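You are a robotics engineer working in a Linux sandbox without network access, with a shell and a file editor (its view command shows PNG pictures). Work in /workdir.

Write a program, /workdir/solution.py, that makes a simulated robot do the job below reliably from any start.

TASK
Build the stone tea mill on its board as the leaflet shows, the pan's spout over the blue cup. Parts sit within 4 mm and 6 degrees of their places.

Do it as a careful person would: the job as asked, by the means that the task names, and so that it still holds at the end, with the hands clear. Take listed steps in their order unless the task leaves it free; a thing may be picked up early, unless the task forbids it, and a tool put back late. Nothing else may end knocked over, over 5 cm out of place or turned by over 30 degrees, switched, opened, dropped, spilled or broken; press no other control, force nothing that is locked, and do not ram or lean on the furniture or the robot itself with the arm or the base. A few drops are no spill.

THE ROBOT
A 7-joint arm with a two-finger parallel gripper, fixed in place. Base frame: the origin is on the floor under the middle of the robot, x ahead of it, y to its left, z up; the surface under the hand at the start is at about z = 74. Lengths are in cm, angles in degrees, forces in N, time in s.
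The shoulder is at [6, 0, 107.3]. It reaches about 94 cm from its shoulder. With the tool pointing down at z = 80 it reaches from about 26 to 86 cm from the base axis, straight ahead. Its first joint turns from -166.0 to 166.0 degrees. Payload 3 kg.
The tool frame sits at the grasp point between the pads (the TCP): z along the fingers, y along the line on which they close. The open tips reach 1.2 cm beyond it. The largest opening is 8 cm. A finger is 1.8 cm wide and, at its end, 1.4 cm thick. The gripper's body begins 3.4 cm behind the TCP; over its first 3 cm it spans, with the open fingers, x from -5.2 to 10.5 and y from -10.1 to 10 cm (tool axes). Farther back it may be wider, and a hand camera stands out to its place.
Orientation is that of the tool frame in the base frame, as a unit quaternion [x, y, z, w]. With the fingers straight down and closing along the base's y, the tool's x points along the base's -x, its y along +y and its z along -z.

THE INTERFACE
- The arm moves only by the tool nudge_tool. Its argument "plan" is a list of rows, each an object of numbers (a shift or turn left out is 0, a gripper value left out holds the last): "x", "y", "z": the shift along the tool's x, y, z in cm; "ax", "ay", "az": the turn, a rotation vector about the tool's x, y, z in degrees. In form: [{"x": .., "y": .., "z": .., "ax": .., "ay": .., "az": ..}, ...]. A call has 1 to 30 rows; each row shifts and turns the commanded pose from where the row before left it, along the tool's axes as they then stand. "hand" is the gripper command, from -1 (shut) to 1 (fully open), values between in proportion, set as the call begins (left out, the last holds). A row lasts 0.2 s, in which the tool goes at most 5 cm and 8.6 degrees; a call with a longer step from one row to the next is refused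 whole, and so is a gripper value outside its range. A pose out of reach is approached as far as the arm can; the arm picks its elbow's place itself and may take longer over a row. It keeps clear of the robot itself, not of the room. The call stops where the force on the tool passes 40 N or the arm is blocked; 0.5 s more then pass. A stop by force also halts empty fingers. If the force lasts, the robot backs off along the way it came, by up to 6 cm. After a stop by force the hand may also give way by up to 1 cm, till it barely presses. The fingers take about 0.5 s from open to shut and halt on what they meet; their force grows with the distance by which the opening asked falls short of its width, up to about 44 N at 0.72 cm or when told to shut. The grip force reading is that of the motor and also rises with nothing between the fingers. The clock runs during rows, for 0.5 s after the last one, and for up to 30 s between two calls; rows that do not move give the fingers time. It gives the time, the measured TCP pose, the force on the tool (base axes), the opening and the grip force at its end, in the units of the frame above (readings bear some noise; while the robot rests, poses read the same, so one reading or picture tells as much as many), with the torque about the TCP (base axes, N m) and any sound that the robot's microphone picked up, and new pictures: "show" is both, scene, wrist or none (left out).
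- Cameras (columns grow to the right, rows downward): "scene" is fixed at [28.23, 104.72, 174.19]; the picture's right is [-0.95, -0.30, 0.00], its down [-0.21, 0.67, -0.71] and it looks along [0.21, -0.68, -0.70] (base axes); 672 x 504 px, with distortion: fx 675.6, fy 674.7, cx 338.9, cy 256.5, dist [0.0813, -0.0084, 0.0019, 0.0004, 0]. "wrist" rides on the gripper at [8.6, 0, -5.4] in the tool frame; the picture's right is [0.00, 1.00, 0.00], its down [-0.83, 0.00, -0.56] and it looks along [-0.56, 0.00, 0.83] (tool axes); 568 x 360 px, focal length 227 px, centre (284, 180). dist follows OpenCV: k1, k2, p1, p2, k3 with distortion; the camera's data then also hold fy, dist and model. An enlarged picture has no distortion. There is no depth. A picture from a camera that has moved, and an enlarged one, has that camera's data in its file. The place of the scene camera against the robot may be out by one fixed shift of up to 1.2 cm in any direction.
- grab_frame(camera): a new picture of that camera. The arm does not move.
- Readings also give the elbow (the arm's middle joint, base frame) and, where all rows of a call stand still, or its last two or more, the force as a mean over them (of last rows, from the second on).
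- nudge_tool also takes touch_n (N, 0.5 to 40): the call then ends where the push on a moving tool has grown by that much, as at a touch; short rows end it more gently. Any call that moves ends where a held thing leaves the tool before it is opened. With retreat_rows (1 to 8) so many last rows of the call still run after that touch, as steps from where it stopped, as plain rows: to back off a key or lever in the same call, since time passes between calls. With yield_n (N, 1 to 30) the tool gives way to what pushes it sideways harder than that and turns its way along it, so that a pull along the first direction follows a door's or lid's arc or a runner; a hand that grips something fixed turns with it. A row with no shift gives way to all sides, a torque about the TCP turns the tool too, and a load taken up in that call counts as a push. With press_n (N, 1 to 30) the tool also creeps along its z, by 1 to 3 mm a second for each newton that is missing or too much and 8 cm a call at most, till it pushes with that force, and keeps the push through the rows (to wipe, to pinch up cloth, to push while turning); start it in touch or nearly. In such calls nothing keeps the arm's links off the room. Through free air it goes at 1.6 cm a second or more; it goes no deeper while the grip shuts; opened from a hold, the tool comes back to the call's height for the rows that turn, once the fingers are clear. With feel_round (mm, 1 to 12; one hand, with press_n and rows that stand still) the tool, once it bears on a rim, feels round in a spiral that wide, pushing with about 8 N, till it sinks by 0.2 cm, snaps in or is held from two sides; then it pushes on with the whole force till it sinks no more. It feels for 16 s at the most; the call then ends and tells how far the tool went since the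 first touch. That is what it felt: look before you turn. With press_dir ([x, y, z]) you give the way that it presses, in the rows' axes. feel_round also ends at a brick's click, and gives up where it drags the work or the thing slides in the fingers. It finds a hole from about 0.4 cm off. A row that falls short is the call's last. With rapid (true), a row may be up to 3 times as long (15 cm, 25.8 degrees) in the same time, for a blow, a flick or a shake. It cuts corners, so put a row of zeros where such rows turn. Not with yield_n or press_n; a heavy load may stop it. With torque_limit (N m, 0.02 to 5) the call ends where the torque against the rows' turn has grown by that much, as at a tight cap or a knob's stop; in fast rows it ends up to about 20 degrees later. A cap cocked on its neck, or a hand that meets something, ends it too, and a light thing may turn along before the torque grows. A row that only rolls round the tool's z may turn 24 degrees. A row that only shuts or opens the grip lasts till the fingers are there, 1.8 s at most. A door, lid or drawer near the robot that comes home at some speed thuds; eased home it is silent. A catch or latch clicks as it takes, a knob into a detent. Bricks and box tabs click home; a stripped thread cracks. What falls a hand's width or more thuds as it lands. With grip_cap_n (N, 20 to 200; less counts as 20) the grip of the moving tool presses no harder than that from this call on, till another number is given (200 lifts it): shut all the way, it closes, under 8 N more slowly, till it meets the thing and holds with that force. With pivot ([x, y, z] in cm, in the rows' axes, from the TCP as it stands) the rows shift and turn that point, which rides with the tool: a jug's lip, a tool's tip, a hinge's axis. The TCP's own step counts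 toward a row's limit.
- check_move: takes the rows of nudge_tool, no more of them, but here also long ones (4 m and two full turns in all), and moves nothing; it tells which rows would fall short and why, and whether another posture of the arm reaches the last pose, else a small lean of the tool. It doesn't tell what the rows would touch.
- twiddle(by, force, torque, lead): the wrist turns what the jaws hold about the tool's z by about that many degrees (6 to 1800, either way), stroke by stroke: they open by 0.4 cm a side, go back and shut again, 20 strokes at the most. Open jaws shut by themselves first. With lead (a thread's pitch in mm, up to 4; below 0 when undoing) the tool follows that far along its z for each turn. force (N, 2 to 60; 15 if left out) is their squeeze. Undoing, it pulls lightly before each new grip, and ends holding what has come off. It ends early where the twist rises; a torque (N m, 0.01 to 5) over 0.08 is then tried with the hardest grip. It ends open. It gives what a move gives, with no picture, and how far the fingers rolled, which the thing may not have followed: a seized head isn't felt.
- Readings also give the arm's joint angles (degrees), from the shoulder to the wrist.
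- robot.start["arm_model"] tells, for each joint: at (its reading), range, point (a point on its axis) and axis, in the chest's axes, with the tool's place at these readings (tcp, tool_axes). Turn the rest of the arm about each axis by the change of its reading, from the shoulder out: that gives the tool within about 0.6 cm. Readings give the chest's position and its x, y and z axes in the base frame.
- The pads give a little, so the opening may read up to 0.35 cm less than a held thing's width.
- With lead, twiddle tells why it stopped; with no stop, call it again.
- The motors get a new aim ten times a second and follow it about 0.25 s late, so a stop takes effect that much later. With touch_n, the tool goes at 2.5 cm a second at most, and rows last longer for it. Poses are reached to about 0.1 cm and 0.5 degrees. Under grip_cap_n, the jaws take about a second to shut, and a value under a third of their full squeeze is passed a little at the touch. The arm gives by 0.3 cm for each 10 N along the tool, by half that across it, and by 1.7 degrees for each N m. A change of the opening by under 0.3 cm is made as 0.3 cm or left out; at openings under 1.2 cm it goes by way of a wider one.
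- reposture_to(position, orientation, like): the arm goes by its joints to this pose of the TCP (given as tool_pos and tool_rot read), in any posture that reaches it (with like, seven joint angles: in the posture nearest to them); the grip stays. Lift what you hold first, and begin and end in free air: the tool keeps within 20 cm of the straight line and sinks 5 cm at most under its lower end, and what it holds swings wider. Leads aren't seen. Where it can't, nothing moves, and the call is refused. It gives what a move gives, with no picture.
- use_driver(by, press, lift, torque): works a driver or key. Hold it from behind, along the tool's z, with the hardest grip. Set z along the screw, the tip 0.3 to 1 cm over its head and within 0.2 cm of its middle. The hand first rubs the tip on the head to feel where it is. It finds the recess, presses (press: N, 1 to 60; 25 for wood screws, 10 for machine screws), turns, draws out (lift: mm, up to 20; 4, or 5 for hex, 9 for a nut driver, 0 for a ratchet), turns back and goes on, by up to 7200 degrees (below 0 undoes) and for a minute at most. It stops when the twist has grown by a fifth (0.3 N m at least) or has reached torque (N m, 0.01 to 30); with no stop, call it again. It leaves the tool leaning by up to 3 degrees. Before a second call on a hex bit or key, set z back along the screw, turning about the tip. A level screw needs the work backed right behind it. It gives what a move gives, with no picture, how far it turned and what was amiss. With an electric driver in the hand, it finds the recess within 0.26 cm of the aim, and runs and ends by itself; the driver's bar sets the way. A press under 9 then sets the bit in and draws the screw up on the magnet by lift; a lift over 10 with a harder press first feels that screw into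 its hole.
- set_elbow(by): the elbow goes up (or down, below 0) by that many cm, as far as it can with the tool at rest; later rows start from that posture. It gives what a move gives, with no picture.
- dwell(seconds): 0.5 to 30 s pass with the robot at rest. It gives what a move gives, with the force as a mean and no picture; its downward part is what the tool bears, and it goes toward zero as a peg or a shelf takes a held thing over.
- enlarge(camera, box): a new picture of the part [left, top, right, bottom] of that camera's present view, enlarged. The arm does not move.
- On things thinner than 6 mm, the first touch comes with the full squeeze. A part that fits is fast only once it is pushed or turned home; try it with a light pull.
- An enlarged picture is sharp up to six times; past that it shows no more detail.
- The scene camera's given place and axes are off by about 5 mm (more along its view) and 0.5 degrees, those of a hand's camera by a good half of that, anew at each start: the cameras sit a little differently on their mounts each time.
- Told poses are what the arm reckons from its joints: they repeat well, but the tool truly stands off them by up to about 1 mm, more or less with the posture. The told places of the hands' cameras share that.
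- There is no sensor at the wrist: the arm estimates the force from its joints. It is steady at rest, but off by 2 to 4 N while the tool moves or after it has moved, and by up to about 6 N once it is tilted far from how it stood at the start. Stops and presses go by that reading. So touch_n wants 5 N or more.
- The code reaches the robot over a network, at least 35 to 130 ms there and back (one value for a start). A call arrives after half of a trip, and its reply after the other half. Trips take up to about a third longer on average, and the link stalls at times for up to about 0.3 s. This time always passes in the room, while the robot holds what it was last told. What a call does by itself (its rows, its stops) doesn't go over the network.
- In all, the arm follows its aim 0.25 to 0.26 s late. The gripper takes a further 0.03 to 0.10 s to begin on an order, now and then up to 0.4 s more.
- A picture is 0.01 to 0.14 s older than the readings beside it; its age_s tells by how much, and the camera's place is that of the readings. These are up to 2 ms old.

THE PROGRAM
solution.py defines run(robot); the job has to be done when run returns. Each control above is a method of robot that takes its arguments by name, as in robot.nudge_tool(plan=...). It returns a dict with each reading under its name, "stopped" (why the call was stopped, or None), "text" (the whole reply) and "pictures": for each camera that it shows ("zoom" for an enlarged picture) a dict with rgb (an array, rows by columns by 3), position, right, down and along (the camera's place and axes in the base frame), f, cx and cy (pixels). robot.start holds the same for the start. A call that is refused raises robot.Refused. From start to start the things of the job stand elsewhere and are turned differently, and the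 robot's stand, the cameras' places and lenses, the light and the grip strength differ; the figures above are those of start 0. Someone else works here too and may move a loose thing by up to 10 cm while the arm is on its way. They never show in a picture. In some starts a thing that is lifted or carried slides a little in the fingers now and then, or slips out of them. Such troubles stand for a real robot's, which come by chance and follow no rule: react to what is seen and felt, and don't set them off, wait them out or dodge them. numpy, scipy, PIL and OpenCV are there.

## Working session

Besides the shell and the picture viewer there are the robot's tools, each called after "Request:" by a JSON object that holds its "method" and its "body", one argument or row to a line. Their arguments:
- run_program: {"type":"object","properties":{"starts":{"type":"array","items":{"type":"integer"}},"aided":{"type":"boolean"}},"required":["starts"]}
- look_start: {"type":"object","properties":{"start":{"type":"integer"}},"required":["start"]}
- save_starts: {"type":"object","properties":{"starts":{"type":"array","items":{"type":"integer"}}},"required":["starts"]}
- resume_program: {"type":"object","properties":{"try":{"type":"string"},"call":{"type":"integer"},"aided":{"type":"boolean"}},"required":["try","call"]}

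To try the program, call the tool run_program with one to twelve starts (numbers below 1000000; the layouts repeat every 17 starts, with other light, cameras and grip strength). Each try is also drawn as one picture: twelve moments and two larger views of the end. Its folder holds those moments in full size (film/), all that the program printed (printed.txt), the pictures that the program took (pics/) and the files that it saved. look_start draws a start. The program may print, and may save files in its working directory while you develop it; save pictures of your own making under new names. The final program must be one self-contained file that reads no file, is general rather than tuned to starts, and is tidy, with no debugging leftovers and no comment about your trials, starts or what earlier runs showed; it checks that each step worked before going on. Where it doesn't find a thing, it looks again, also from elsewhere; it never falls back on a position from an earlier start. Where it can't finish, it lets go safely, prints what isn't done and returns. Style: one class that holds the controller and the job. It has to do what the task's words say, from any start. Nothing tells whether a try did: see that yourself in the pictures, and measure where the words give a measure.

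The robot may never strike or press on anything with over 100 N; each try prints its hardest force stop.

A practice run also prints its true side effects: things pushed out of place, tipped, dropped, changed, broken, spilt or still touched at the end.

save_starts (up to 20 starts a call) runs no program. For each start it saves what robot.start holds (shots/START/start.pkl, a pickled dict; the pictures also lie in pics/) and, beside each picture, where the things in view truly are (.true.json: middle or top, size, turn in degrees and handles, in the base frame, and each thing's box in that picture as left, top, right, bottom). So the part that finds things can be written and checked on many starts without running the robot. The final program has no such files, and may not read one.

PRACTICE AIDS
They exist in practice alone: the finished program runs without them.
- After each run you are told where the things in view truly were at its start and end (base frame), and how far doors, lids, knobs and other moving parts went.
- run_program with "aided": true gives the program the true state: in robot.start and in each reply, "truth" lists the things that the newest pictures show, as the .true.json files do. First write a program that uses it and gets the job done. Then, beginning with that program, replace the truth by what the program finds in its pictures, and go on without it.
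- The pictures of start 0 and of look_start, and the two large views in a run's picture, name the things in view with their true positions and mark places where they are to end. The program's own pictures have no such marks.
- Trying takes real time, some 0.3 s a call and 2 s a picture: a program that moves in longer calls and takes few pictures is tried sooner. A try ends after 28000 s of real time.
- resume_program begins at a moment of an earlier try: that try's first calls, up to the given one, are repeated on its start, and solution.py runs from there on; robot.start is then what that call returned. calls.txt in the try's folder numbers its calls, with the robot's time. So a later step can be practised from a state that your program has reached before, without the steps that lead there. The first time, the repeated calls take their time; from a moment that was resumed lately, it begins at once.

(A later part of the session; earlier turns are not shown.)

```bash
cd /workdir && ls && wc -l src/*.py && cat mk.sh && cat src/a_geom.py src/b_hand.py src/c_things.py
```

```text
__pycache__
dev
m.png
m2.png
mk.sh
mont.py
pics
runs
shots
solution.py
src
src_v1
start0
  200 src/a_geom.py
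   36 src/b_hand.py
  166 src/c_things.py
  137 src/d_vision.py
  163 src/e_search.py
  131 src/f_room.py
  626 src/g_robot.py
 1459 total
#!/bin/bash
# mk.sh [final | state.pkl]
cd /workdir
if [ "$1" = final ]; then cat src/?_*.py > solution.py
else { cat src/?_*.py; echo; echo "RESUME = '${1:+/workdir/$1}'"; cat dev/wrap.py; [ -n "$2" ] && cat $2; } > solution.py; fi
python -m py_compile solution.py && wc -l solution.py
"""Build the stone tea mill on its board, in the order of the leaflet.

Every thing is known by its shape.  The wrist camera, calibrated on the fingers
and the board, finds things by colour and measures them by their edges: on the
table, in the fingers and on the mill.  Each part is gripped where the hand has
room, measured again over its seat, put in by touch and then checked.
Lengths are in cm, angles in degrees, forces in N; poses are 4 x 4 matrices.
"""
from collections import Counter
from contextlib import suppress
from itertools import islice, product
from operator import attrgetter
from types import SimpleNamespace as Record

import cv2
import numpy as np
from scipy.spatial.transform import Rotation


# ---------------------------------------------------------------- poses

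def frame(rot=None, pos=(0, 0, 0)):
    pose = np.eye(4)
    if rot is not None:
        pose[:3, :3] = rot
    pose[:3, 3] = pos
    return pose


def shift(x=0, y=0, z=0):
    return frame(pos=(x, y, z))


def turn(axis, degrees):
    return from_twist([0, 0, 0] + [degrees * (axis == name) for name in 'xyz'])


def inv(pose):
    return frame(pose[:3, :3].T, -pose[:3, :3].T @ pose[:3, 3])


def apply(pose, pts):
    return np.asarray(pts, float) @ pose[:3, :3].T + pose[:3, 3]


def from_twist(v):
    """The pose that a shift and a rotation vector stand for."""
    return frame(cv2.Rodrigues(np.radians(v[3:]))[0], v[:3])


def to_twist(pose):
    return np.append(pose[:3, 3], np.degrees(cv2.Rodrigues(pose[:3, :3])[0]))


def apart(a, b):
    """Distance and angle between two poses."""
    v = to_twist(inv(a) @ b)
    return np.linalg.norm(v[:3]), np.linalg.norm(v[3:])


def wrap(angle, low=-180):
    return (angle - low) % 360 + low


def heading(v):
    return np.degrees(np.arctan2(v[1], v[0]))


def yaw_of(pose):
    """The turn about the vertical that is left when the lean is taken out."""
    return heading((pose[0, 0] + pose[1, 1], pose[1, 0] - pose[0, 1]))


def lean_of(pose):
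    return np.degrees(np.arccos(np.clip(pose[2, 2], -1, 1)))


def unit(v):
    return v / (np.linalg.norm(v, axis=-1, keepdims=True) + 1e-9)


# ---------------------------------------------------------------- shapes

def lathe(*profile, at=(0, 0)):
    """A turned body from (radius, height) pairs, bottom up."""
    r, z = np.array(profile, float).T
    return Record(r=r, z=z, at=at,
                  lo=np.r_[np.subtract(at, r.max()), z[0]], hi=np.r_[np.add(at, r.max()), z[-1]])


def block(*limits, slope=0):
    """A box from its x, y and z limits; its front may slope back."""
    lo, hi = np.sort(np.array(limits, float), axis=1).T
    return Record(r=None, lo=lo, hi=hi, slope=slope)


def outside(bodies, pts):
    """Roughly how far points lie outside of a set of bodies; negative inside."""
    x, y, z = np.moveaxis(pts, -1, 0)
    gap = np.full(x.shape, np.inf)
    for body in bodies:
        if body.r is None:
            side = np.maximum(np.maximum(body.lo[0] - x, x - body.hi[0]),
                              np.maximum(body.lo[1] + body.slope * z - y, y - body.hi[1]))
        else:
            side = np.hypot(x - body.at[0], y - body.at[1]) - np.interp(z, body.z, body.r)
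        gap = np.minimum(gap, np.maximum(side, np.maximum(body.lo[2] - z, z - body.hi[2])))
    return gap


def outside_shape(shape, pts):
    return np.maximum(outside(shape.solid, pts), -outside(shape.hollow, pts))


def ring(radius, z, at=(0, 0), span=(0, 360)):
    """Edge points (place and direction) round a level circle."""
    a = np.radians(np.linspace(*span, int(np.clip(30 * radius, 20, 80)), endpoint=False))
    c, s = np.cos(a), np.sin(a)
    return np.c_[at[0] + radius * c, at[1] + radius * s, z + 0 * a, -s, c, 0 * a]


def line(a, b):
    """Edge points (place and direction) along a straight edge, short of its ends."""
    a, b = np.array(a, float), np.array(b, float)
    count = int(np.clip(np.linalg.norm(b - a) / 0.22, 5, 40))
    share = np.linspace(0.1, 0.9, count)[:, None]
    return np.c_[a + share * (b - a), unit(b - a) + 0 * share]


def loop(*corners):
    return np.vstack([line(a, b) for a, b in zip(corners, corners[1:] + corners[:1])])


def rectangle(x0, x1, y0, y1, z):
    return loop((x0, y0, z), (x1, y0, z), (x1, y1, z), (x0, y1, z))


def lattice(lo, hi, step):
    axes = [np.linspace(a, b, int(np.ceil((b - a) / step)) + 1) for a, b in zip(lo, hi)]
    return np.stack(np.meshgrid(*axes, indexing='ij'), -1).reshape(-1, len(axes))


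def make_shape(solid, edges, hollow=(), tint=None):
    """Solid bodies less hollow ones, with the edges and the tint that show in a picture."""
    lo = np.min([body.lo for body in solid], axis=0)
    hi = np.max([body.hi for body in solid], axis=0)
    return Record(solid=solid, hollow=hollow, edges=np.vstack([np.zeros((0, 6)), *edges]),
                  tint=tint, lo=lo, hi=hi, middle=(lo + hi) / 2, radius=np.linalg.norm(hi - lo) / 2,
                  skin=None, bulk=None, round=all(body.r is not None for body in solid))


def bulk_of(shape):
    """Points that fill a shape, its hollows too."""
    if shape.bulk is None:
        pts = lattice(shape.lo + 0.01, shape.hi - 0.01, shape.radius / 20)
        shape.bulk = pts[outside(shape.solid, pts) < 0]
    return shape.bulk


def skin_of(shape):
    """Points that cover the surface of a shape."""
    if shape.skin is None:
        step = max(0.2, shape.radius / 70)
        pts = lattice(shape.lo, shape.hi, step)
        shape.skin = pts[np.abs(outside_shape(shape, pts)) < 0.55 * step]
    return shape.skin


def contour(body, eye):
    """Edge points where the curved side of a turned body leaves the sight of an eye."""
    r, z = np.r_[0, body.r, 0], np.r_[body.z[0], body.z, body.z[-1]]
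    dr, dz = np.diff(r), np.diff(z)
    reach, bearing = np.hypot(*eye[:2]) + 1e-9, np.arctan2(eye[1], eye[0])
    limit = (r[:-1] * dz + (eye[2] - z[:-1]) * dr) / (reach * np.maximum(dz, 1e-9))
    edges = [np.zeros((0, 6))]
    for i in np.flatnonzero((np.abs(limit) < 1) & (dz > 0.6)):
        for a in bearing + np.arccos(limit[i]) * np.array([-1, 1]):
            edges.append(line(*[(r[j] * np.cos(a), r[j] * np.sin(a), z[j]) for j in (i, i + 1)]))
    for i in range(1, len(r) - 1):
        rim = ring(r[i], z[i])
        facing = rim[:, :2] @ eye[:2] / (r[i] * reach)
        edges.append(rim[(facing > limit[i - 1]) != (facing > limit[i])])
    return np.vstack(edges)


def hidden(shape, pts, eye):
    """Which points a shape hides from an eye, all in the shape's frame."""
    ray = unit(eye - pts)
    with np.errstate(divide='ignore', invalid='ignore'):
        ends = np.stack([(shape.lo - pts) / ray, (shape.hi - pts) / ray])
    first = np.maximum(ends.min(0).max(1), 0.12)
    last = np.minimum(ends.max(0).min(1), np.linalg.norm(eye - pts, axis=1))
    cut = last > first
    if cut.any():
        along = first[cut, None] + np.linspace(0, 1, 60) ** 1.5 * (last - first)[cut, None]
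        probes = pts[cut, None] + along[..., None] * ray[cut, None]
        cut[cut] = (outside_shape(shape, probes) < -0.03).any(1)
    return cut


# ---------------------------------------------------------------- the hand

DOWN = turn('y', 180)                   # the tool pointing down, its camera looking along +x
MOUNT = shift(8.6, 0, -5.5) @ turn('y', -34.22) @ turn('z', 90)      # the told camera
WRIST_F, WRIST_SIZE = 226.8, np.array([568, 360])
SHOULDER, REACH = np.array([6, 0, 107.3]), 70       # the reach is that of the wrist
YAW_RANGE = (-108, 198)                 # of the tool against the arm's direction
BODY = [block((-2.2, 2.2), (-10.2, 10.2), (-5, -3.4)),
        block((-3.2, 3.2), (-10.4, 10.4), (-12, -5)),
        block((-5.3, 0), (-3, 3), (-10, -4.6)),
        block((6.7, 10.6), (-1.9, 1.9), (-9, -4.4)),
        block((0, 9), (-1.2, 1.2), (-12, -7)),
        block((-5.5, 5.5), (-5.5, 5.5), (-30, -10.5))]


def fingers(opening):
    """The two fingers at an opening, as boxes in the tool's frame."""
    return [block((-half, half), side * (opening / 2 + np.array(depths)), heights)
            for side in (-1, 1)
            for half, depths, heights in ((0.92, (0, 1.35), (-0.7, 1.1)),
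                                          (1.1, (0.45, 2.0), (-1.5, -0.6)),
                                          (1.1, (0.9, 2.7), (-3.4, -1.5)))]


def hull(bodies, step):
    """Points on the faces of some boxes."""
    grids = [lattice(body.lo, body.hi, step) for body in bodies]
    return np.vstack([pts[outside([body], pts) > -1e-6] for body, pts in zip(bodies, grids)])


BODY_POINTS = np.vstack([hull(BODY[:-1], 1), hull(BODY[-1:], 2)])
WRIST_POINTS = np.array([(6.3 * np.cos(a), y, -6.3 * np.sin(a))
                         for a in np.linspace(0, 2 * np.pi, 24) for y in np.linspace(-9, 9, 13)])
PALM = make_shape([block((-2, 2), (-10, 10), (-10, -3.5))], [])


# ---------------------------------------------------------------- the things

TABLE = 74.0
# Tints, as warmth and greenness against the table's.
PALE, DARK, GREY, COPPER, RED = (0, 0.1), (-0.02, -0.17), (-0.34, -0.01), (0.35, -0.17), (0.46, -0.55)

CORNERS = [(4, 4), (-4, 4), (4, -4), (-4, -4)]     # of the legs, about the mill's axis
MILL_AT, CUP_AT, BRUSH_AT = (-5.75, 0), (5.05, 0), (9.95, 4.2)
LEGS_AT = [(MILL_AT[0] + x, y) for x, y in CORNERS]
RACK_HOLES = [(-10, 0.8), (-6, 0.8), (-2, 0.8), (2, 0.8), (6, 0.6), (10, 0.8)]
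SOCKET_Z, SOCKET_DEPTH, CRANK_TIP = 2.1, 2.3, 5.22

BOARD = make_shape(
    [block((-12.25, 12.25), (-6.5, 6.5), (0, 2.4))],
    [rectangle(-12.24, 12.24, -6.49, 6.49, 2.35), rectangle(-12.25, 12.25, -6.5, 6.5, 0.03),
     ring(2.3, 2.4, CUP_AT)]
    + [ring(r, z, at) for at in LEGS_AT + [BRUSH_AT] for r, z in ((0.86, 2.4), (0.735, 2.28))],
    [lathe((0.735, 1), (0.735, 2.28), (0.86, 2.4), (0.86, 3), at=at) for at in LEGS_AT + [BRUSH_AT]]
    + [lathe((2.3, 0.9), (2.3, 3), at=CUP_AT)], tint=DARK)
RACK = make_shape(
    [block((-12.2, 12.2), (-2.2, 2.2), (0, 2))],
    [rectangle(-12.2, 12.2, -2.17, 2.17, 1.95), rectangle(-12.2, 12.2, -2.2, 2.2, 0.03)]
    + [ring(r, 2, (x, 0)) for x, r in RACK_HOLES],
    [lathe((r, 0.6), (r, 3), at=(x, 0)) for x, r in RACK_HOLES], tint=DARK)
LEAFLET = make_shape(
    [block((-21, 21), (-10, 10), (0, 26.5), slope=0.6)],
    [loop((-21.1, -9.8, 0.45), (21.1, -9.8, 0.45), (21.1, 5.85, 26.5), (-21.1, 5.85, 26.5))], tint=GREY)
LEG = make_shape(
    [lathe((0.56, 0), (0.7, 0.25), (0.7, 1.299), (1.155, 1.3), (1.155, 7.3), (0.7, 7.301),
           (0.7, 8.35), (0.56, 8.6))],
    [ring(1.155, 1.3), ring(1.155, 7.3), ring(0.7, 1.3), ring(0.7, 7.3),
     ring(0.56, 0), ring(0.56, 8.6)], tint=PALE)
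SEAT = make_shape(
    [lathe((0.9, 1.4), (0.9, 3.3), (0.72, 3.6)), block((-5.6, 5.6), (-5.6, 5.6), (0, 1.4))],
    [rectangle(-5.59, 5.59, -5.59, 5.59, 1.35), rectangle(-5.6, 5.6, -5.6, 5.6, 0.03),
     ring(0.9, 1.4), ring(0.72, 3.6)]
    + [ring(r, z, at) for at in CORNERS for r, z in ((0.89, 1.4), (0.735, 1.24))],
    [lathe((0.735, -1), (0.735, 1.24), (0.89, 1.4), (0.89, 2), at=at) for at in CORNERS], tint=DARK)
CUP = make_shape(
    [lathe((1.93, 0), (2.3, 2.4), (2.81, 4.95))],
    [ring(2.81, 4.95), ring(2.57, 4.95)],
    [lathe((1.7, 0.5), (2.57, 4.95), (2.57, 6))], tint=GREY)
PAN = make_shape(
    [lathe((6.76, 0), (6.76, 2.1)), block((0, 9.75), (-1.3, 1.3), (0, 2.1))],
    [ring(r, z, span=(12, 348)) for r, z in ((6.61, 0.38), (6.61, 2.1), (6.76, 2.1))]
    + [line((6.8, side * y, z), (9.75, side * y, z)) for side in (-1, 1)
       for y, z in ((1.3, 0), (1.3, 2.1), (1.15, 0.38))]
    + [line((9.75, y, 0), (9.75, y, 2.1)) for y in (-1.3, 1.3)]
    + [line((9.75, -1.15, 0.38), (9.75, 1.15, 0.38)), ring(0.95, 0.36)],
    [lathe((6.61, 0.4), (6.61, 3)), lathe((0.95, -1), (0.95, 1)),
     block((0, 11), (-1.15, 1.15), (0.4, 3))], tint=COPPER)
BED = make_shape(
    [lathe((4.5, 0.1), (4.5, 3.18), (1.34, 3.181), (1.34, 5.38), (1.11, 5.7))],
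    [ring(4.5, 3.18), ring(1.34, 3.2), ring(1.11, 5.7)], tint=GREY)
RUNNER = make_shape(
    [lathe((4.5, 0.15), (4.5, 3.98), (4.3, 4.2))],
    [ring(1.65, 4.2), ring(1.45, 4.0),
     loop(*[(4.46, y, SOCKET_Z + z) for y, z in ((-0.62, -0.62), (0.62, -0.62),
                                                 (0.62, 0.62), (-0.62, 0.62))])],
    [lathe((1.45, -1), (1.45, 4.0), (1.65, 4.2), (1.65, 5))], tint=GREY)
CRANK = make_shape(
    [block((-1.28, 1.42), (-1.1, 1.1), (0, 1.2)), block((0, CRANK_TIP), (-0.6, 0.6), (0, 1.2))],
    [ring(0.51, 1.08)]
    + [line((x0, side * y0, z), (x1, side * y1, z)) for z in (0.02, 1.17) for side in (-1, 1)
       for x0, y0, x1, y1 in ((-1.28, 0, -1.28, 1.1), (-1.28, 1.09, 1.42, 1.09),
                              (1.42, 0.6, 4.95, 0.6), (CRANK_TIP, 0, CRANK_TIP, 0.45))],
    [lathe((0.51, -1), (0.51, 1.08), (0.62, 1.2), (0.62, 2))], tint=PALE)
HANDLE = make_shape(
    [lathe((0.35, 0), (0.44, 0.15), (0.44, 1.199), (0.79, 1.2), (0.935, 4.0), (0.845, 5.18),
           (0.505, 5.6))],
    [ring(0.79, 1.2), ring(0.505, 5.6)], tint=RED)
HOPPER = make_shape(
    [lathe((1.22, 0), (1.38, 0.2), (1.38, 1.199), (2.0, 1.2), (2.8, 2.42), (2.8, 3.57))],
    [ring(2.8, 3.57), ring(2.56, 3.57), ring(2.55, 2.52), ring(1.08, 1.37)],
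    [lathe((1.08, -1), (1.08, 1.37), (2.55, 2.52), (2.56, 4))], tint=PALE)
BRUSH = make_shape(
    [lathe((0.55, 0), (0.65, 0.2), (0.65, 5.97), (0.72, 5.971), (0.72, 7.2), (1.21, 9.6),
           (0.92, 10.3))],
    [ring(0.72, 5.97), ring(0.72, 7.2), ring(0.92, 10.3)], tint=PALE)


def make_hold(at, width, gap, play=0.3, leans=(), spins=range(0, 360, 10), across=0, fits=True):
    """A way to take a part.

    at, spins:   the grasp point in it, and how that may be turned about its axis
    across:      the turn from its y to the line on which the fingers close
    width, gap:  the opening of the fingers on it and round it
    play:        how much higher the fingers may take it, to keep off what it lies on
    leans:       the turns about the fingers' line at which it rests, besides upright
    fits:        whether it can be mounted from this hold
    """
    return Record(at=at, width=width, gap=gap, play=play, leans=(0, *leans), spins=spins,
                  across=across, fits=fits, load=hull(fingers(gap), 0.5))


def make_part(shape, needs, home, entry, holds, faces=0, way=(0, 0, -1), past=0.3, squeeze=200):
    """How a part goes onto the mill.

    needs, home: what has to be there, and its pose in the frame of the first of those
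    faces:       how many turns of it look alike (0: all)
    way, entry:  the direction in which it goes in, and how deep
    past:        how far beyond its home it is pushed, unless it is felt to be there
    squeeze:     the most that the fingers may press it
    """
    return Record(shape=shape, needs=needs, on=needs[0], home=home, entry=entry, holds=holds,
                  faces=faces, way=np.array(way), past=past, squeeze=squeeze)


LEGS = ['leg 1', 'leg 2', 'leg 3', 'leg 4']
END_FOR_END = shift(z=LEG.hi[2]) @ turn('y', 180)
IN_SOCKET = shift(4.5 - SOCKET_DEPTH + CRANK_TIP, 0, SOCKET_Z - 0.6) @ turn('z', 180)
PARTS = {           # in the leaflet's order
    **{name: make_part(LEG, ['board'], shift(*at, 1.1), 1.3,
                       [make_hold((0, 0, z), 2.3, 4.2, 0.7, [90]) for z in (6.3, 2.3, 4.3)])
       for name, at in zip(LEGS, LEGS_AT)},
    'seat': make_part(SEAT, ['board', *LEGS], shift(*MILL_AT, 8.4), 1.3,
                      [make_hold((0, 0, 3), 1.8, 3.6)], faces=4),
    'cup': make_part(CUP, ['board'], shift(*CUP_AT, 0.9), 1.5,
                     [make_hold((0, 0, z), width, 7.2, 0.3, [80, 180])
                      for z, width in ((4.3, 5.6), (2, 4.8))], squeeze=25),
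    'pan': make_part(PAN, ['seat', 'cup'], shift(z=1.4), 2.2,
                     [make_hold((0, 6.68, 2.05), 0.3, 1.8, spins=range(-50, 240, 10))], faces=1),
    'bed stone': make_part(BED, ['pan'], shift(z=0.4), 1.8, [make_hold((0, 0, 4.75), 2.7, 4.6)]),
    'runner stone': make_part(RUNNER, ['bed stone'], shift(z=3.2) @ turn('z', -90), 2.5,
                              [make_hold((0, 2.8, 3.9), 3.35, 4.3)], faces=1),
    'crank arm': make_part(CRANK, ['runner stone'], IN_SOCKET, SOCKET_DEPTH,
                           [make_hold((0, 0, 1.5), 2.2, 3.6, spins=[0]),
                            make_hold((3.2, 0, 0.6), 1.2, 3, 1.15, [180], [0], fits=False),
                            make_hold((1.97, 0, 0.6), 6.5, 8, 1.15, [90, 180], [0], 90, False)],
                           faces=1, way=(1, 0, 0), past=0),
    'crank handle': make_part(HANDLE, ['crank arm'], shift(), 1.2,
                              [make_hold((0, 0, 3.8), 1.85, 3.4, 0.85, [87])]),
    'hopper': make_part(HOPPER, ['runner stone'], shift(z=3), 1.2,
                        [make_hold((0, 0, 3.1), 5.6, 7.2, 0.6, [57, 180])], squeeze=25),
    'brush': make_part(BRUSH, ['board'], shift(*BRUSH_AT, 0.9), 1.5,
                       [make_hold((0, 0, z), width, 3.8, 0.8, [87])
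                        for z, width in ((7.3, 1.6), (4.8, 1.3))]),
}
SHAPES = {'board': BOARD, 'leaflet': LEAFLET, 'rack': RACK,
          **{name: part.shape for name, part in PARTS.items()}}
HIDDEN_BY = {**dict.fromkeys(LEGS, 'seat'), 'seat': 'pan', 'bed stone': 'runner stone'}


def alike(part):
    """The turns that leave a part as it was."""
    ends = [np.eye(4), END_FOR_END] if part.shape is LEG else [np.eye(4)]
    return [turn('z', yaw) @ end for end in ends for yaw in range(0, 360, 360 // (part.faces or 24))]


def misfit(part, pose, home):
    """How far a part is out of its seat, off to the side of it, leaning and turned."""
    off = inv(home) @ pose
    depth = off[:3, 3] @ part.way
    return np.array([-depth, np.linalg.norm(off[:3, 3] - depth * part.way), lean_of(off),
                     wrap(yaw_of(off) * part.faces) / max(part.faces, 1)])


def sits(part, pose, home):
    return (np.abs(misfit(part, pose, home)) < (0.33, 0.55, 2.5 if part.shape is LEG else 4.5, 5)).all()


def resting(shape, pose):
    """A pose raised or lowered till the shape touches the table."""
    return shift(z=TABLE - apply(pose, skin_of(shape))[:, 2].min()) @ pose
```

```bash
cd /workdir && cat src/d_vision.py src/e_search.py
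```

```text
# ---------------------------------------------------------------- measuring in pictures

OPPONENT = np.array([[1 / 3, 0.8, -1], [1 / 3, 0, 2], [1 / 3, -0.8, -1]], np.float32)


def view_from(tool, mount, opening):
    """What the wrist camera takes in at a pose of the tool."""
    return Record(tool=tool, pose=tool @ mount, f=WRIST_F, size=WRIST_SIZE, centre=WRIST_SIZE / 2,
                  hand=[(make_shape(fingers(opening), []), tool), (PALM, tool)])


def make_view(picture, mount, opening):
    """A wrist picture as brightness, warmth and greenness, with its noise and place."""
    axes = np.column_stack([picture['right'], picture['down'], picture['along']])
    camera = frame(Rotation.from_matrix(axes).as_matrix(), picture['position'])
    view = view_from(camera @ inv(MOUNT), mount, opening)
    rgb = np.asarray(picture['rgb'], np.float32)
    view.size, view.f = np.array(rgb.shape[1::-1]), picture['f']
    view.centre = np.array([picture['cx'], picture['cy']]) - 0.5
    view.colour = np.log(cv2.GaussianBlur(rgb, (0, 0), 1.0) + 25) @ OPPONENT
    gx, gy = (cv2.Sobel(view.colour, cv2.CV_32F, *way, scale=1 / 8) for way in ((1, 0), (0, 1)))
    view.noise = float(np.median(np.sqrt((gx ** 2 + gy ** 2).sum(2))))
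    return view


def project(view, pts):
    """Pixels and depths of points."""
    local = apply(inv(view.pose), pts)
    depth = np.maximum(local[..., 2], 1e-3)
    return local[..., :2] / depth[..., None] * view.f + view.centre, depth


def in_picture(view, pixels, border=3):
    return ((pixels > border) & (pixels < view.size - 1 - border)).all(-1)


def sample(image, pixels):
    pixels = pixels.astype(np.float32)
    return cv2.remap(image, pixels[..., 0], pixels[..., 1], cv2.INTER_LINEAR)


def in_sight(view, pts, things):
    """Which points show in a view past the hand and some (shape, pose) pairs."""
    seen = in_picture(view, project(view, pts)[0])
    for shape, pose in things + view.hand:
        if seen.any():
            back = inv(pose)
            seen[seen] = ~hidden(shape, apply(back, pts[seen]), apply(back, view.pose[:3, 3]))
    return seen


def edges_in_sight(view, shape, pose, others):
    edges = shape.edges
    if shape.solid[0].r is not None:
        edges = np.vstack([edges, contour(shape.solid[0], apply(inv(pose), view.pose[:3, 3]))])
    return edges[in_sight(view, apply(pose, edges[:, :3]), [(shape, pose)] + others)]


def match_edges(view, pose, edges, tolerance):
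    """Pair edge points with the nearest clear edges of a picture.

    Gives the points, the direction in which the picture measures each of them,
    how far each is off that way, and how good each match is (0 to 1).
    """
    pts = apply(pose, edges[:, :3])
    pixels, depth = project(view, pts)
    along = unit(project(view, pts + 0.01 * edges[:, 3:] @ pose[:3, :3].T)[0] - pixels)
    across = along[:, ::-1] * (-1, 1)
    scale = view.f / depth
    width = np.maximum(tolerance * scale, 0.7)
    reach = int(min(2.5 * np.median(width), 45)) + 3
    steps = np.arange(-reach, reach + 1.0)
    track = pixels[:, None] + steps[:, None] * across[:, None]
    strips = [sample(view.colour, track + k * along[:, None]) for k in (-2.4, -0.8, 0.8, 2.4)]
    rise = np.linalg.norm(np.gradient(sum(strips) / 4, axis=1), axis=2)
    askew = np.linalg.norm(strips[3] - strips[0], axis=2) / 4.8
    before, here, after = rise[:, :-2], rise[:, 1:-1], rise[:, 2:]
    peak = (here > before) & (here >= after) & (here > 2 * askew[:, 1:-1])
    at = steps[1:-1] + peak * 0.5 * (before - after) / np.minimum(before - 2 * here + after, -1e-9)
    clear = peak * here ** 2 / (here ** 2 + (3 * view.noise + 0.006) ** 2)
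    score = clear * np.exp(-0.5 * (at / width[:, None]) ** 2)
    best = np.arange(len(pts)), score.argmax(1)
    slope = -(across * (pixels - view.centre)).sum(1) / view.f
    return pts, np.c_[across, slope] @ view.pose[:3, :3].T, at[best] / scale, score[best]


def leverage(axes, pts, ways):
    """How far a twist of a frame moves points along given directions."""
    ways = ways @ axes[:3, :3]
    return np.c_[ways, np.radians(np.cross(apply(inv(axes), pts), ways))]


def fit(shape, pose, views, slack, others=(), axes=None, reach=0.5, finest=0.03):
    """Move a shape from a guessed pose onto its edges in some views.

    slack tells how far it may be off along and about the axes (level ones through
    its middle, unless given), reach how far the edges are sought at first.
    Gives the pose, the share of its edges found (quality) and how many show (count).
    """
    if axes is None:
        axes = frame(pos=apply(pose, shape.middle))
    stiffness = 1 / np.maximum(slack, 1e-4) ** 2
    local, moved = inv(axes) @ pose, np.zeros(6)
    rounds = int(np.ceil(np.log(reach / finest) / np.log(1.45))) + 1
    for i, tolerance in enumerate([*np.geomspace(reach, finest, rounds), finest, finest]):
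        if i in (0, rounds // 2 + 1):
            shown = [(view, edges_in_sight(view, shape, pose, list(others))) for view in views]
        matches = [match_edges(view, pose, edges, tolerance)
                   for view, edges in shown if len(edges) > 5]
        if not matches:
            return Record(pose=pose, quality=0.0, count=0)
        pts, ways, off, score = (np.concatenate(column) for column in zip(*matches))
        rows = leverage(frame(axes[:3, :3], apply(axes, moved[:3])), pts, ways)
        weight = score / (0.1 ** 2 + tolerance ** 2)
        moved += np.linalg.solve(rows.T @ (rows * weight[:, None]) + np.diag(stiffness),
                                 rows.T @ (weight * off) - stiffness * moved)
        pose = axes @ from_twist(moved) @ local
    return Record(pose=pose, quality=float(score.mean()), count=len(score))


def calibrate(views, board):
    """The camera's true place on the tool and the board's pose, from views of the board."""
    mount, board = MOUNT, shift(z=TABLE - board[2, 3]) @ board
    stiffness = np.diag(1 / np.array([1, 1, 1, 1, 1, 1, 2, 2, 1e-3, 1e-3, 1e-3, 5]) ** 2)
    for tolerance in (0.8, 0.7, 0.6, 0.5, 0.4, 0.3, 0.2, 0.15, 0.1, 0.08, 0.06, 0.05, 0.04, 0.04):
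        normal, pull = stiffness.copy(), np.zeros(12)
        for view in views:
            view.pose = view.tool @ mount
            edges = edges_in_sight(view, BOARD, board, [])
            if len(edges) > 5:
                pts, ways, off, score = match_edges(view, board, edges, tolerance)
                rows = np.c_[-leverage(view.pose, pts, ways), leverage(board, pts, ways)]
                normal += rows.T @ (rows * score[:, None]) / 0.1 ** 2
                pull += rows.T @ (score * off) / 0.1 ** 2
        step = np.linalg.solve(normal, pull)
        mount, board = mount @ from_twist(step[:6]), board @ from_twist(step[6:])
    return mount, board
# ---------------------------------------------------------------- finding things

SWEEP = ((36, (-36, 0, 36)), (53, (46, 23, 0, -23, -46)), (69, (-42, -21, 0, 21, 42)))
SEARCH_ORDER = ['rack', 'seat', 'pan', 'runner stone', 'bed stone', 'cup', 'crank handle', 'brush',
                'hopper', *LEGS, 'crank arm']
LEVEL, FREE = np.array([1, 1, 0.05, 0.01, 0.01, 4]), np.array([1, 1, 0.5, 6, 6, 6])    # slacks
SEEN = 0.33                         # the least quality of a fit that is believed


def table_colour(views):
    """The commonest warm colour in some views."""
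    pixels = np.vstack([view.colour[::6, ::6, 1:].reshape(-1, 2) for view in views])
    pixels = pixels[pixels[:, 0] > 0.08]
    colour = np.median(pixels, axis=0)
    for width in (0.1, 0.06, 0.06):
        colour = np.median(pixels[np.abs(pixels - colour).max(1) < width], axis=0)
    return colour


def sharpness(view, pts):
    """Pixels to the centimetre at some points; nought outside of the picture."""
    distance = np.linalg.norm(pts - view.pose[:3, 3], axis=-1)
    return in_picture(view, project(view, pts)[0]) * view.f / distance


def tint_map(views, colour, tint, pts):
    """How much of a tint (0 to 1) a grid of points shows, taken over all views."""
    total, weights, metric = 0, 1e-9, np.array([1, 3])
    for view in views:
        off = (sample(view.colour, project(view, pts)[0])[..., 1:] - colour - tint) * metric
        share = 1.1 - 1.1 * np.linalg.norm(off, axis=-1) / np.linalg.norm(metric * tint)
        weight = sharpness(view, pts) ** 3
        total, weights = total + weight * share.clip(0, 1), weights + weight
    return (total / weights).astype(np.float32)


def upright_guesses(shape, views, colour, centre, reach):
    """Poses round a place, likeliest first, where the tint fits a shape that stands on the table."""
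    share, levels = np.histogram(bulk_of(shape)[:, 2], 6)
    level = np.average(levels[1:] + levels[:-1], weights=(share / share.max()) ** 4) / 2
    if shape is LEAFLET:
        level = 0.5                 # only its foot stands out against the table
    span = np.linalg.norm(bulk_of(shape)[:, :2] - shape.middle[:2], axis=1).max()
    rest, cell = shift(*-shape.middle[:2], TABLE), 0.35 if span < 10 else 0.6

    def grid(half):
        ticks = cell * np.arange(-(half // cell), half // cell + 1)
        return np.dstack([*np.meshgrid(ticks, ticks), np.full((len(ticks),) * 2, TABLE + level)])

    pts, around = grid(reach + span + 2) + (*centre[:2], 0), grid(span + 2)
    shown = tint_map(views, colour, shape.tint, pts)
    best, yaws = np.zeros(shown.shape), np.zeros(shown.shape)
    for yaw in [0] if shape.round else range(0, 360, 6):
        gap = outside(shape.solid, apply(inv(turn('z', yaw) @ rest), around))
        inner, outer = gap < 0, (gap > 0.7) & (gap < 2)
        score = cv2.filter2D(shown, -1, inner / inner.sum() - outer / outer.sum())
        yaws[score > best], best = yaw, np.maximum(best, score)
    best[np.linalg.norm(pts[..., :2] - centre[:2], axis=-1) > reach] = 0
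    while best.max() > 0.1:
        at = np.unravel_index(best.argmax(), best.shape)
        place = shift(*pts[at][:2]) @ turn('z', yaws[at])
        yield best[at], [place @ turn('z', end) @ rest for end in ([0] if shape.round else [0, 180])]
        best[np.linalg.norm(pts - pts[at], axis=-1) < np.clip(span, 1.5, 6)] = 0


def tumbled_guesses(shape, views, colour, centre, reach, others, random):
    """Poses round a place, likeliest first, where the tint fits a shape at any lean and height."""
    cell, corner = 0.4, np.r_[centre[:2] - reach, TABLE - 1]
    size = (np.array([2 * reach, 2 * reach, 24]) / cell).astype(int)
    pts = corner + cell * np.indices(size).reshape(3, -1).T
    shown = tint_map(views, colour, shape.tint, pts.reshape(-1, size[2], 3)).ravel() ** 1.5
    gap = pts[:, 2] - TABLE
    for other, place in others:
        near = np.linalg.norm(pts - apply(place, other.middle), axis=1) < other.radius + 2
        gap[near] = np.minimum(gap[near], outside_shape(other, apply(inv(place), pts[near])))
    shown[gap < 0] = 0
    filled = shown + np.clip(gap + 0.2, -0.6, 0)
    probes = shape.middle + shape.radius * random.uniform(-1.5, 1.5, (60000, 3))
    depth = outside(shape.solid, probes)
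    inner, outer = (probes[chosen][:110] - shape.middle
                    for chosen in (depth < 0, (depth > 0.5) & (depth < 1.4)))

    def look_up(volume, body, rots, middles):
        index = (middles[:, None] + body @ rots.as_matrix().transpose(0, 2, 1) - corner) / cell + 0.5
        return volume[np.ravel_multi_index(index.astype(int).T, size, mode='clip')]

    odds = shown.astype(float) ** 2 * (gap < 2 + shape.radius) + 1e-12
    middles = pts[random.choice(len(pts), 8000, p=odds / odds.sum())]
    leans = np.r_[np.zeros(2000), np.full(2000, 90), random.uniform(0, 180, 4000)]
    rots = Rotation.from_euler('zyz', np.c_[random.uniform(0, 360, 8000), leans,
                                            random.uniform(0, 360, 8000)], degrees=True)
    for spread in np.geomspace(0.5, 0.06, 12):
        score = (look_up(filled, inner, rots, middles).mean(0)
                 - look_up(shown, outer, rots, middles).mean(0)
                 - 0.2 * np.maximum(look_up(gap, inner, rots, middles).min(0) - 0.5, 0))
        kinds = np.c_[middles / max(2.5, shape.radius), 1.5 * rots.apply((0, 0, 1))].round()
        order = np.argsort(-score)
        best = order[np.sort(np.unique(kinds[order], axis=0, return_index=True)[1])][:150]
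        found = [(score[i], frame(rots[i].as_matrix(), middles[i])) for i in best]
        parents = np.repeat(best, 20)
        steps = random.normal(0, spread, (len(parents), 6)) * (np.arange(len(parents)) % 20 > 0)[:, None]
        middles = middles[parents] + 2 * steps[:, :3]
        rots = Rotation.from_rotvec(0.7 * steps[:, 3:]) * rots[parents]
    flips = [shift(), turn('x', 180)] + [turn('y', 180), turn('z', 180)] * (shape is CRANK)
    marks, taken = np.r_[[shape.hi * (0, 0, 1), shape.lo * (not shape.round)]] - shape.middle, []
    for score, pose in found:
        if score > 0.03 and all(np.abs(apply(pose, marks) - old).max() > 0.9 for old in taken):
            taken.append(apply(pose, marks))
            yield score, [pose @ flip @ shift(*-shape.middle) for flip in flips]


def overlaps(shape, pose, others):
    """Whether a shape lies where something else is known to be; a peg may stand in the rack."""
    pts = apply(pose, bulk_of(shape)[::7])
    return any((outside(other.solid, apply(inv(place), pts)) < 0).mean() > 0.17
               for other, place in others if not (other is RACK and shape.round))


def swept(pose, pts):
    """Points of a shape at every whole degree of a turn about its axis."""
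    return np.stack([apply(pose @ turn('z', yaw), pts) for yaw in range(360)])


def face_spout(pose, views, colour):
    """The pan's pose, turned to where its spout shows."""
    spout = lattice((8, -1.5, 1), (9.6, 1.5, 1), 0.2)
    return pose @ turn('z', tint_map(views, colour, COPPER, swept(pose, spout)).mean(1).argmax())


def face_socket(pose, view, others):
    """The runner's pose, turned to where a view shows its socket, or None."""
    mouth = swept(pose, lattice((4.5, -0.5, SOCKET_Z - 0.3), (4.5, 0.5, SOCKET_Z + 0.5), 0.1))
    light = sample(view.colour, project(view, mouth)[0])[..., 0].mean(1)
    middle = mouth.mean(1)
    facing = (unit(middle - apply(pose, (0, 0, SOCKET_Z))) * unit(view.pose[:3, 3] - middle)).sum(1)
    seen = (facing > 0.15) & in_sight(view, middle, others)
    dark = np.minimum(np.roll(light, 16), np.roll(light, -16)) - light
    dark *= seen & np.roll(seen, 16) & np.roll(seen, -16)
    return pose @ turn('z', dark.argmax()) if dark.max() > 0.15 else None


def search(shape, guesses, views, colour, slack, others):
    """Of some guesses by tint, the one that the edges bear out best, or None."""
    best = None
    free = (guess for guess in guesses if not overlaps(shape, guess[1][0], others))
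    for tint, poses in islice(free, 10):
        middle = apply(poses[0], shape.middle)
        near = sorted(views, key=lambda view: -sharpness(view, middle))[:int(5 + shape.radius)]
        if shape is PAN:
            poses = [face_spout(fit(shape, pose, near, slack, reach=1).pose, near, colour)
                     for pose in poses]
        if shape is LEAFLET:
            poses = [pose for pose in poses if pose[:2, 1] @ pose[:2, 3] > 0]
        for pose in poses:
            found = fit(shape, pose, near, slack, others,
                        reach=max(0.7, shape.radius / 15), finest=0.1)
            found.tint, found.merit = tint, found.quality * tint ** 0.5
            if (found.count > 30 and (best is None or found.merit > best.merit)
                    and not overlaps(shape, found.pose, others)):
                best = found
    return best
```

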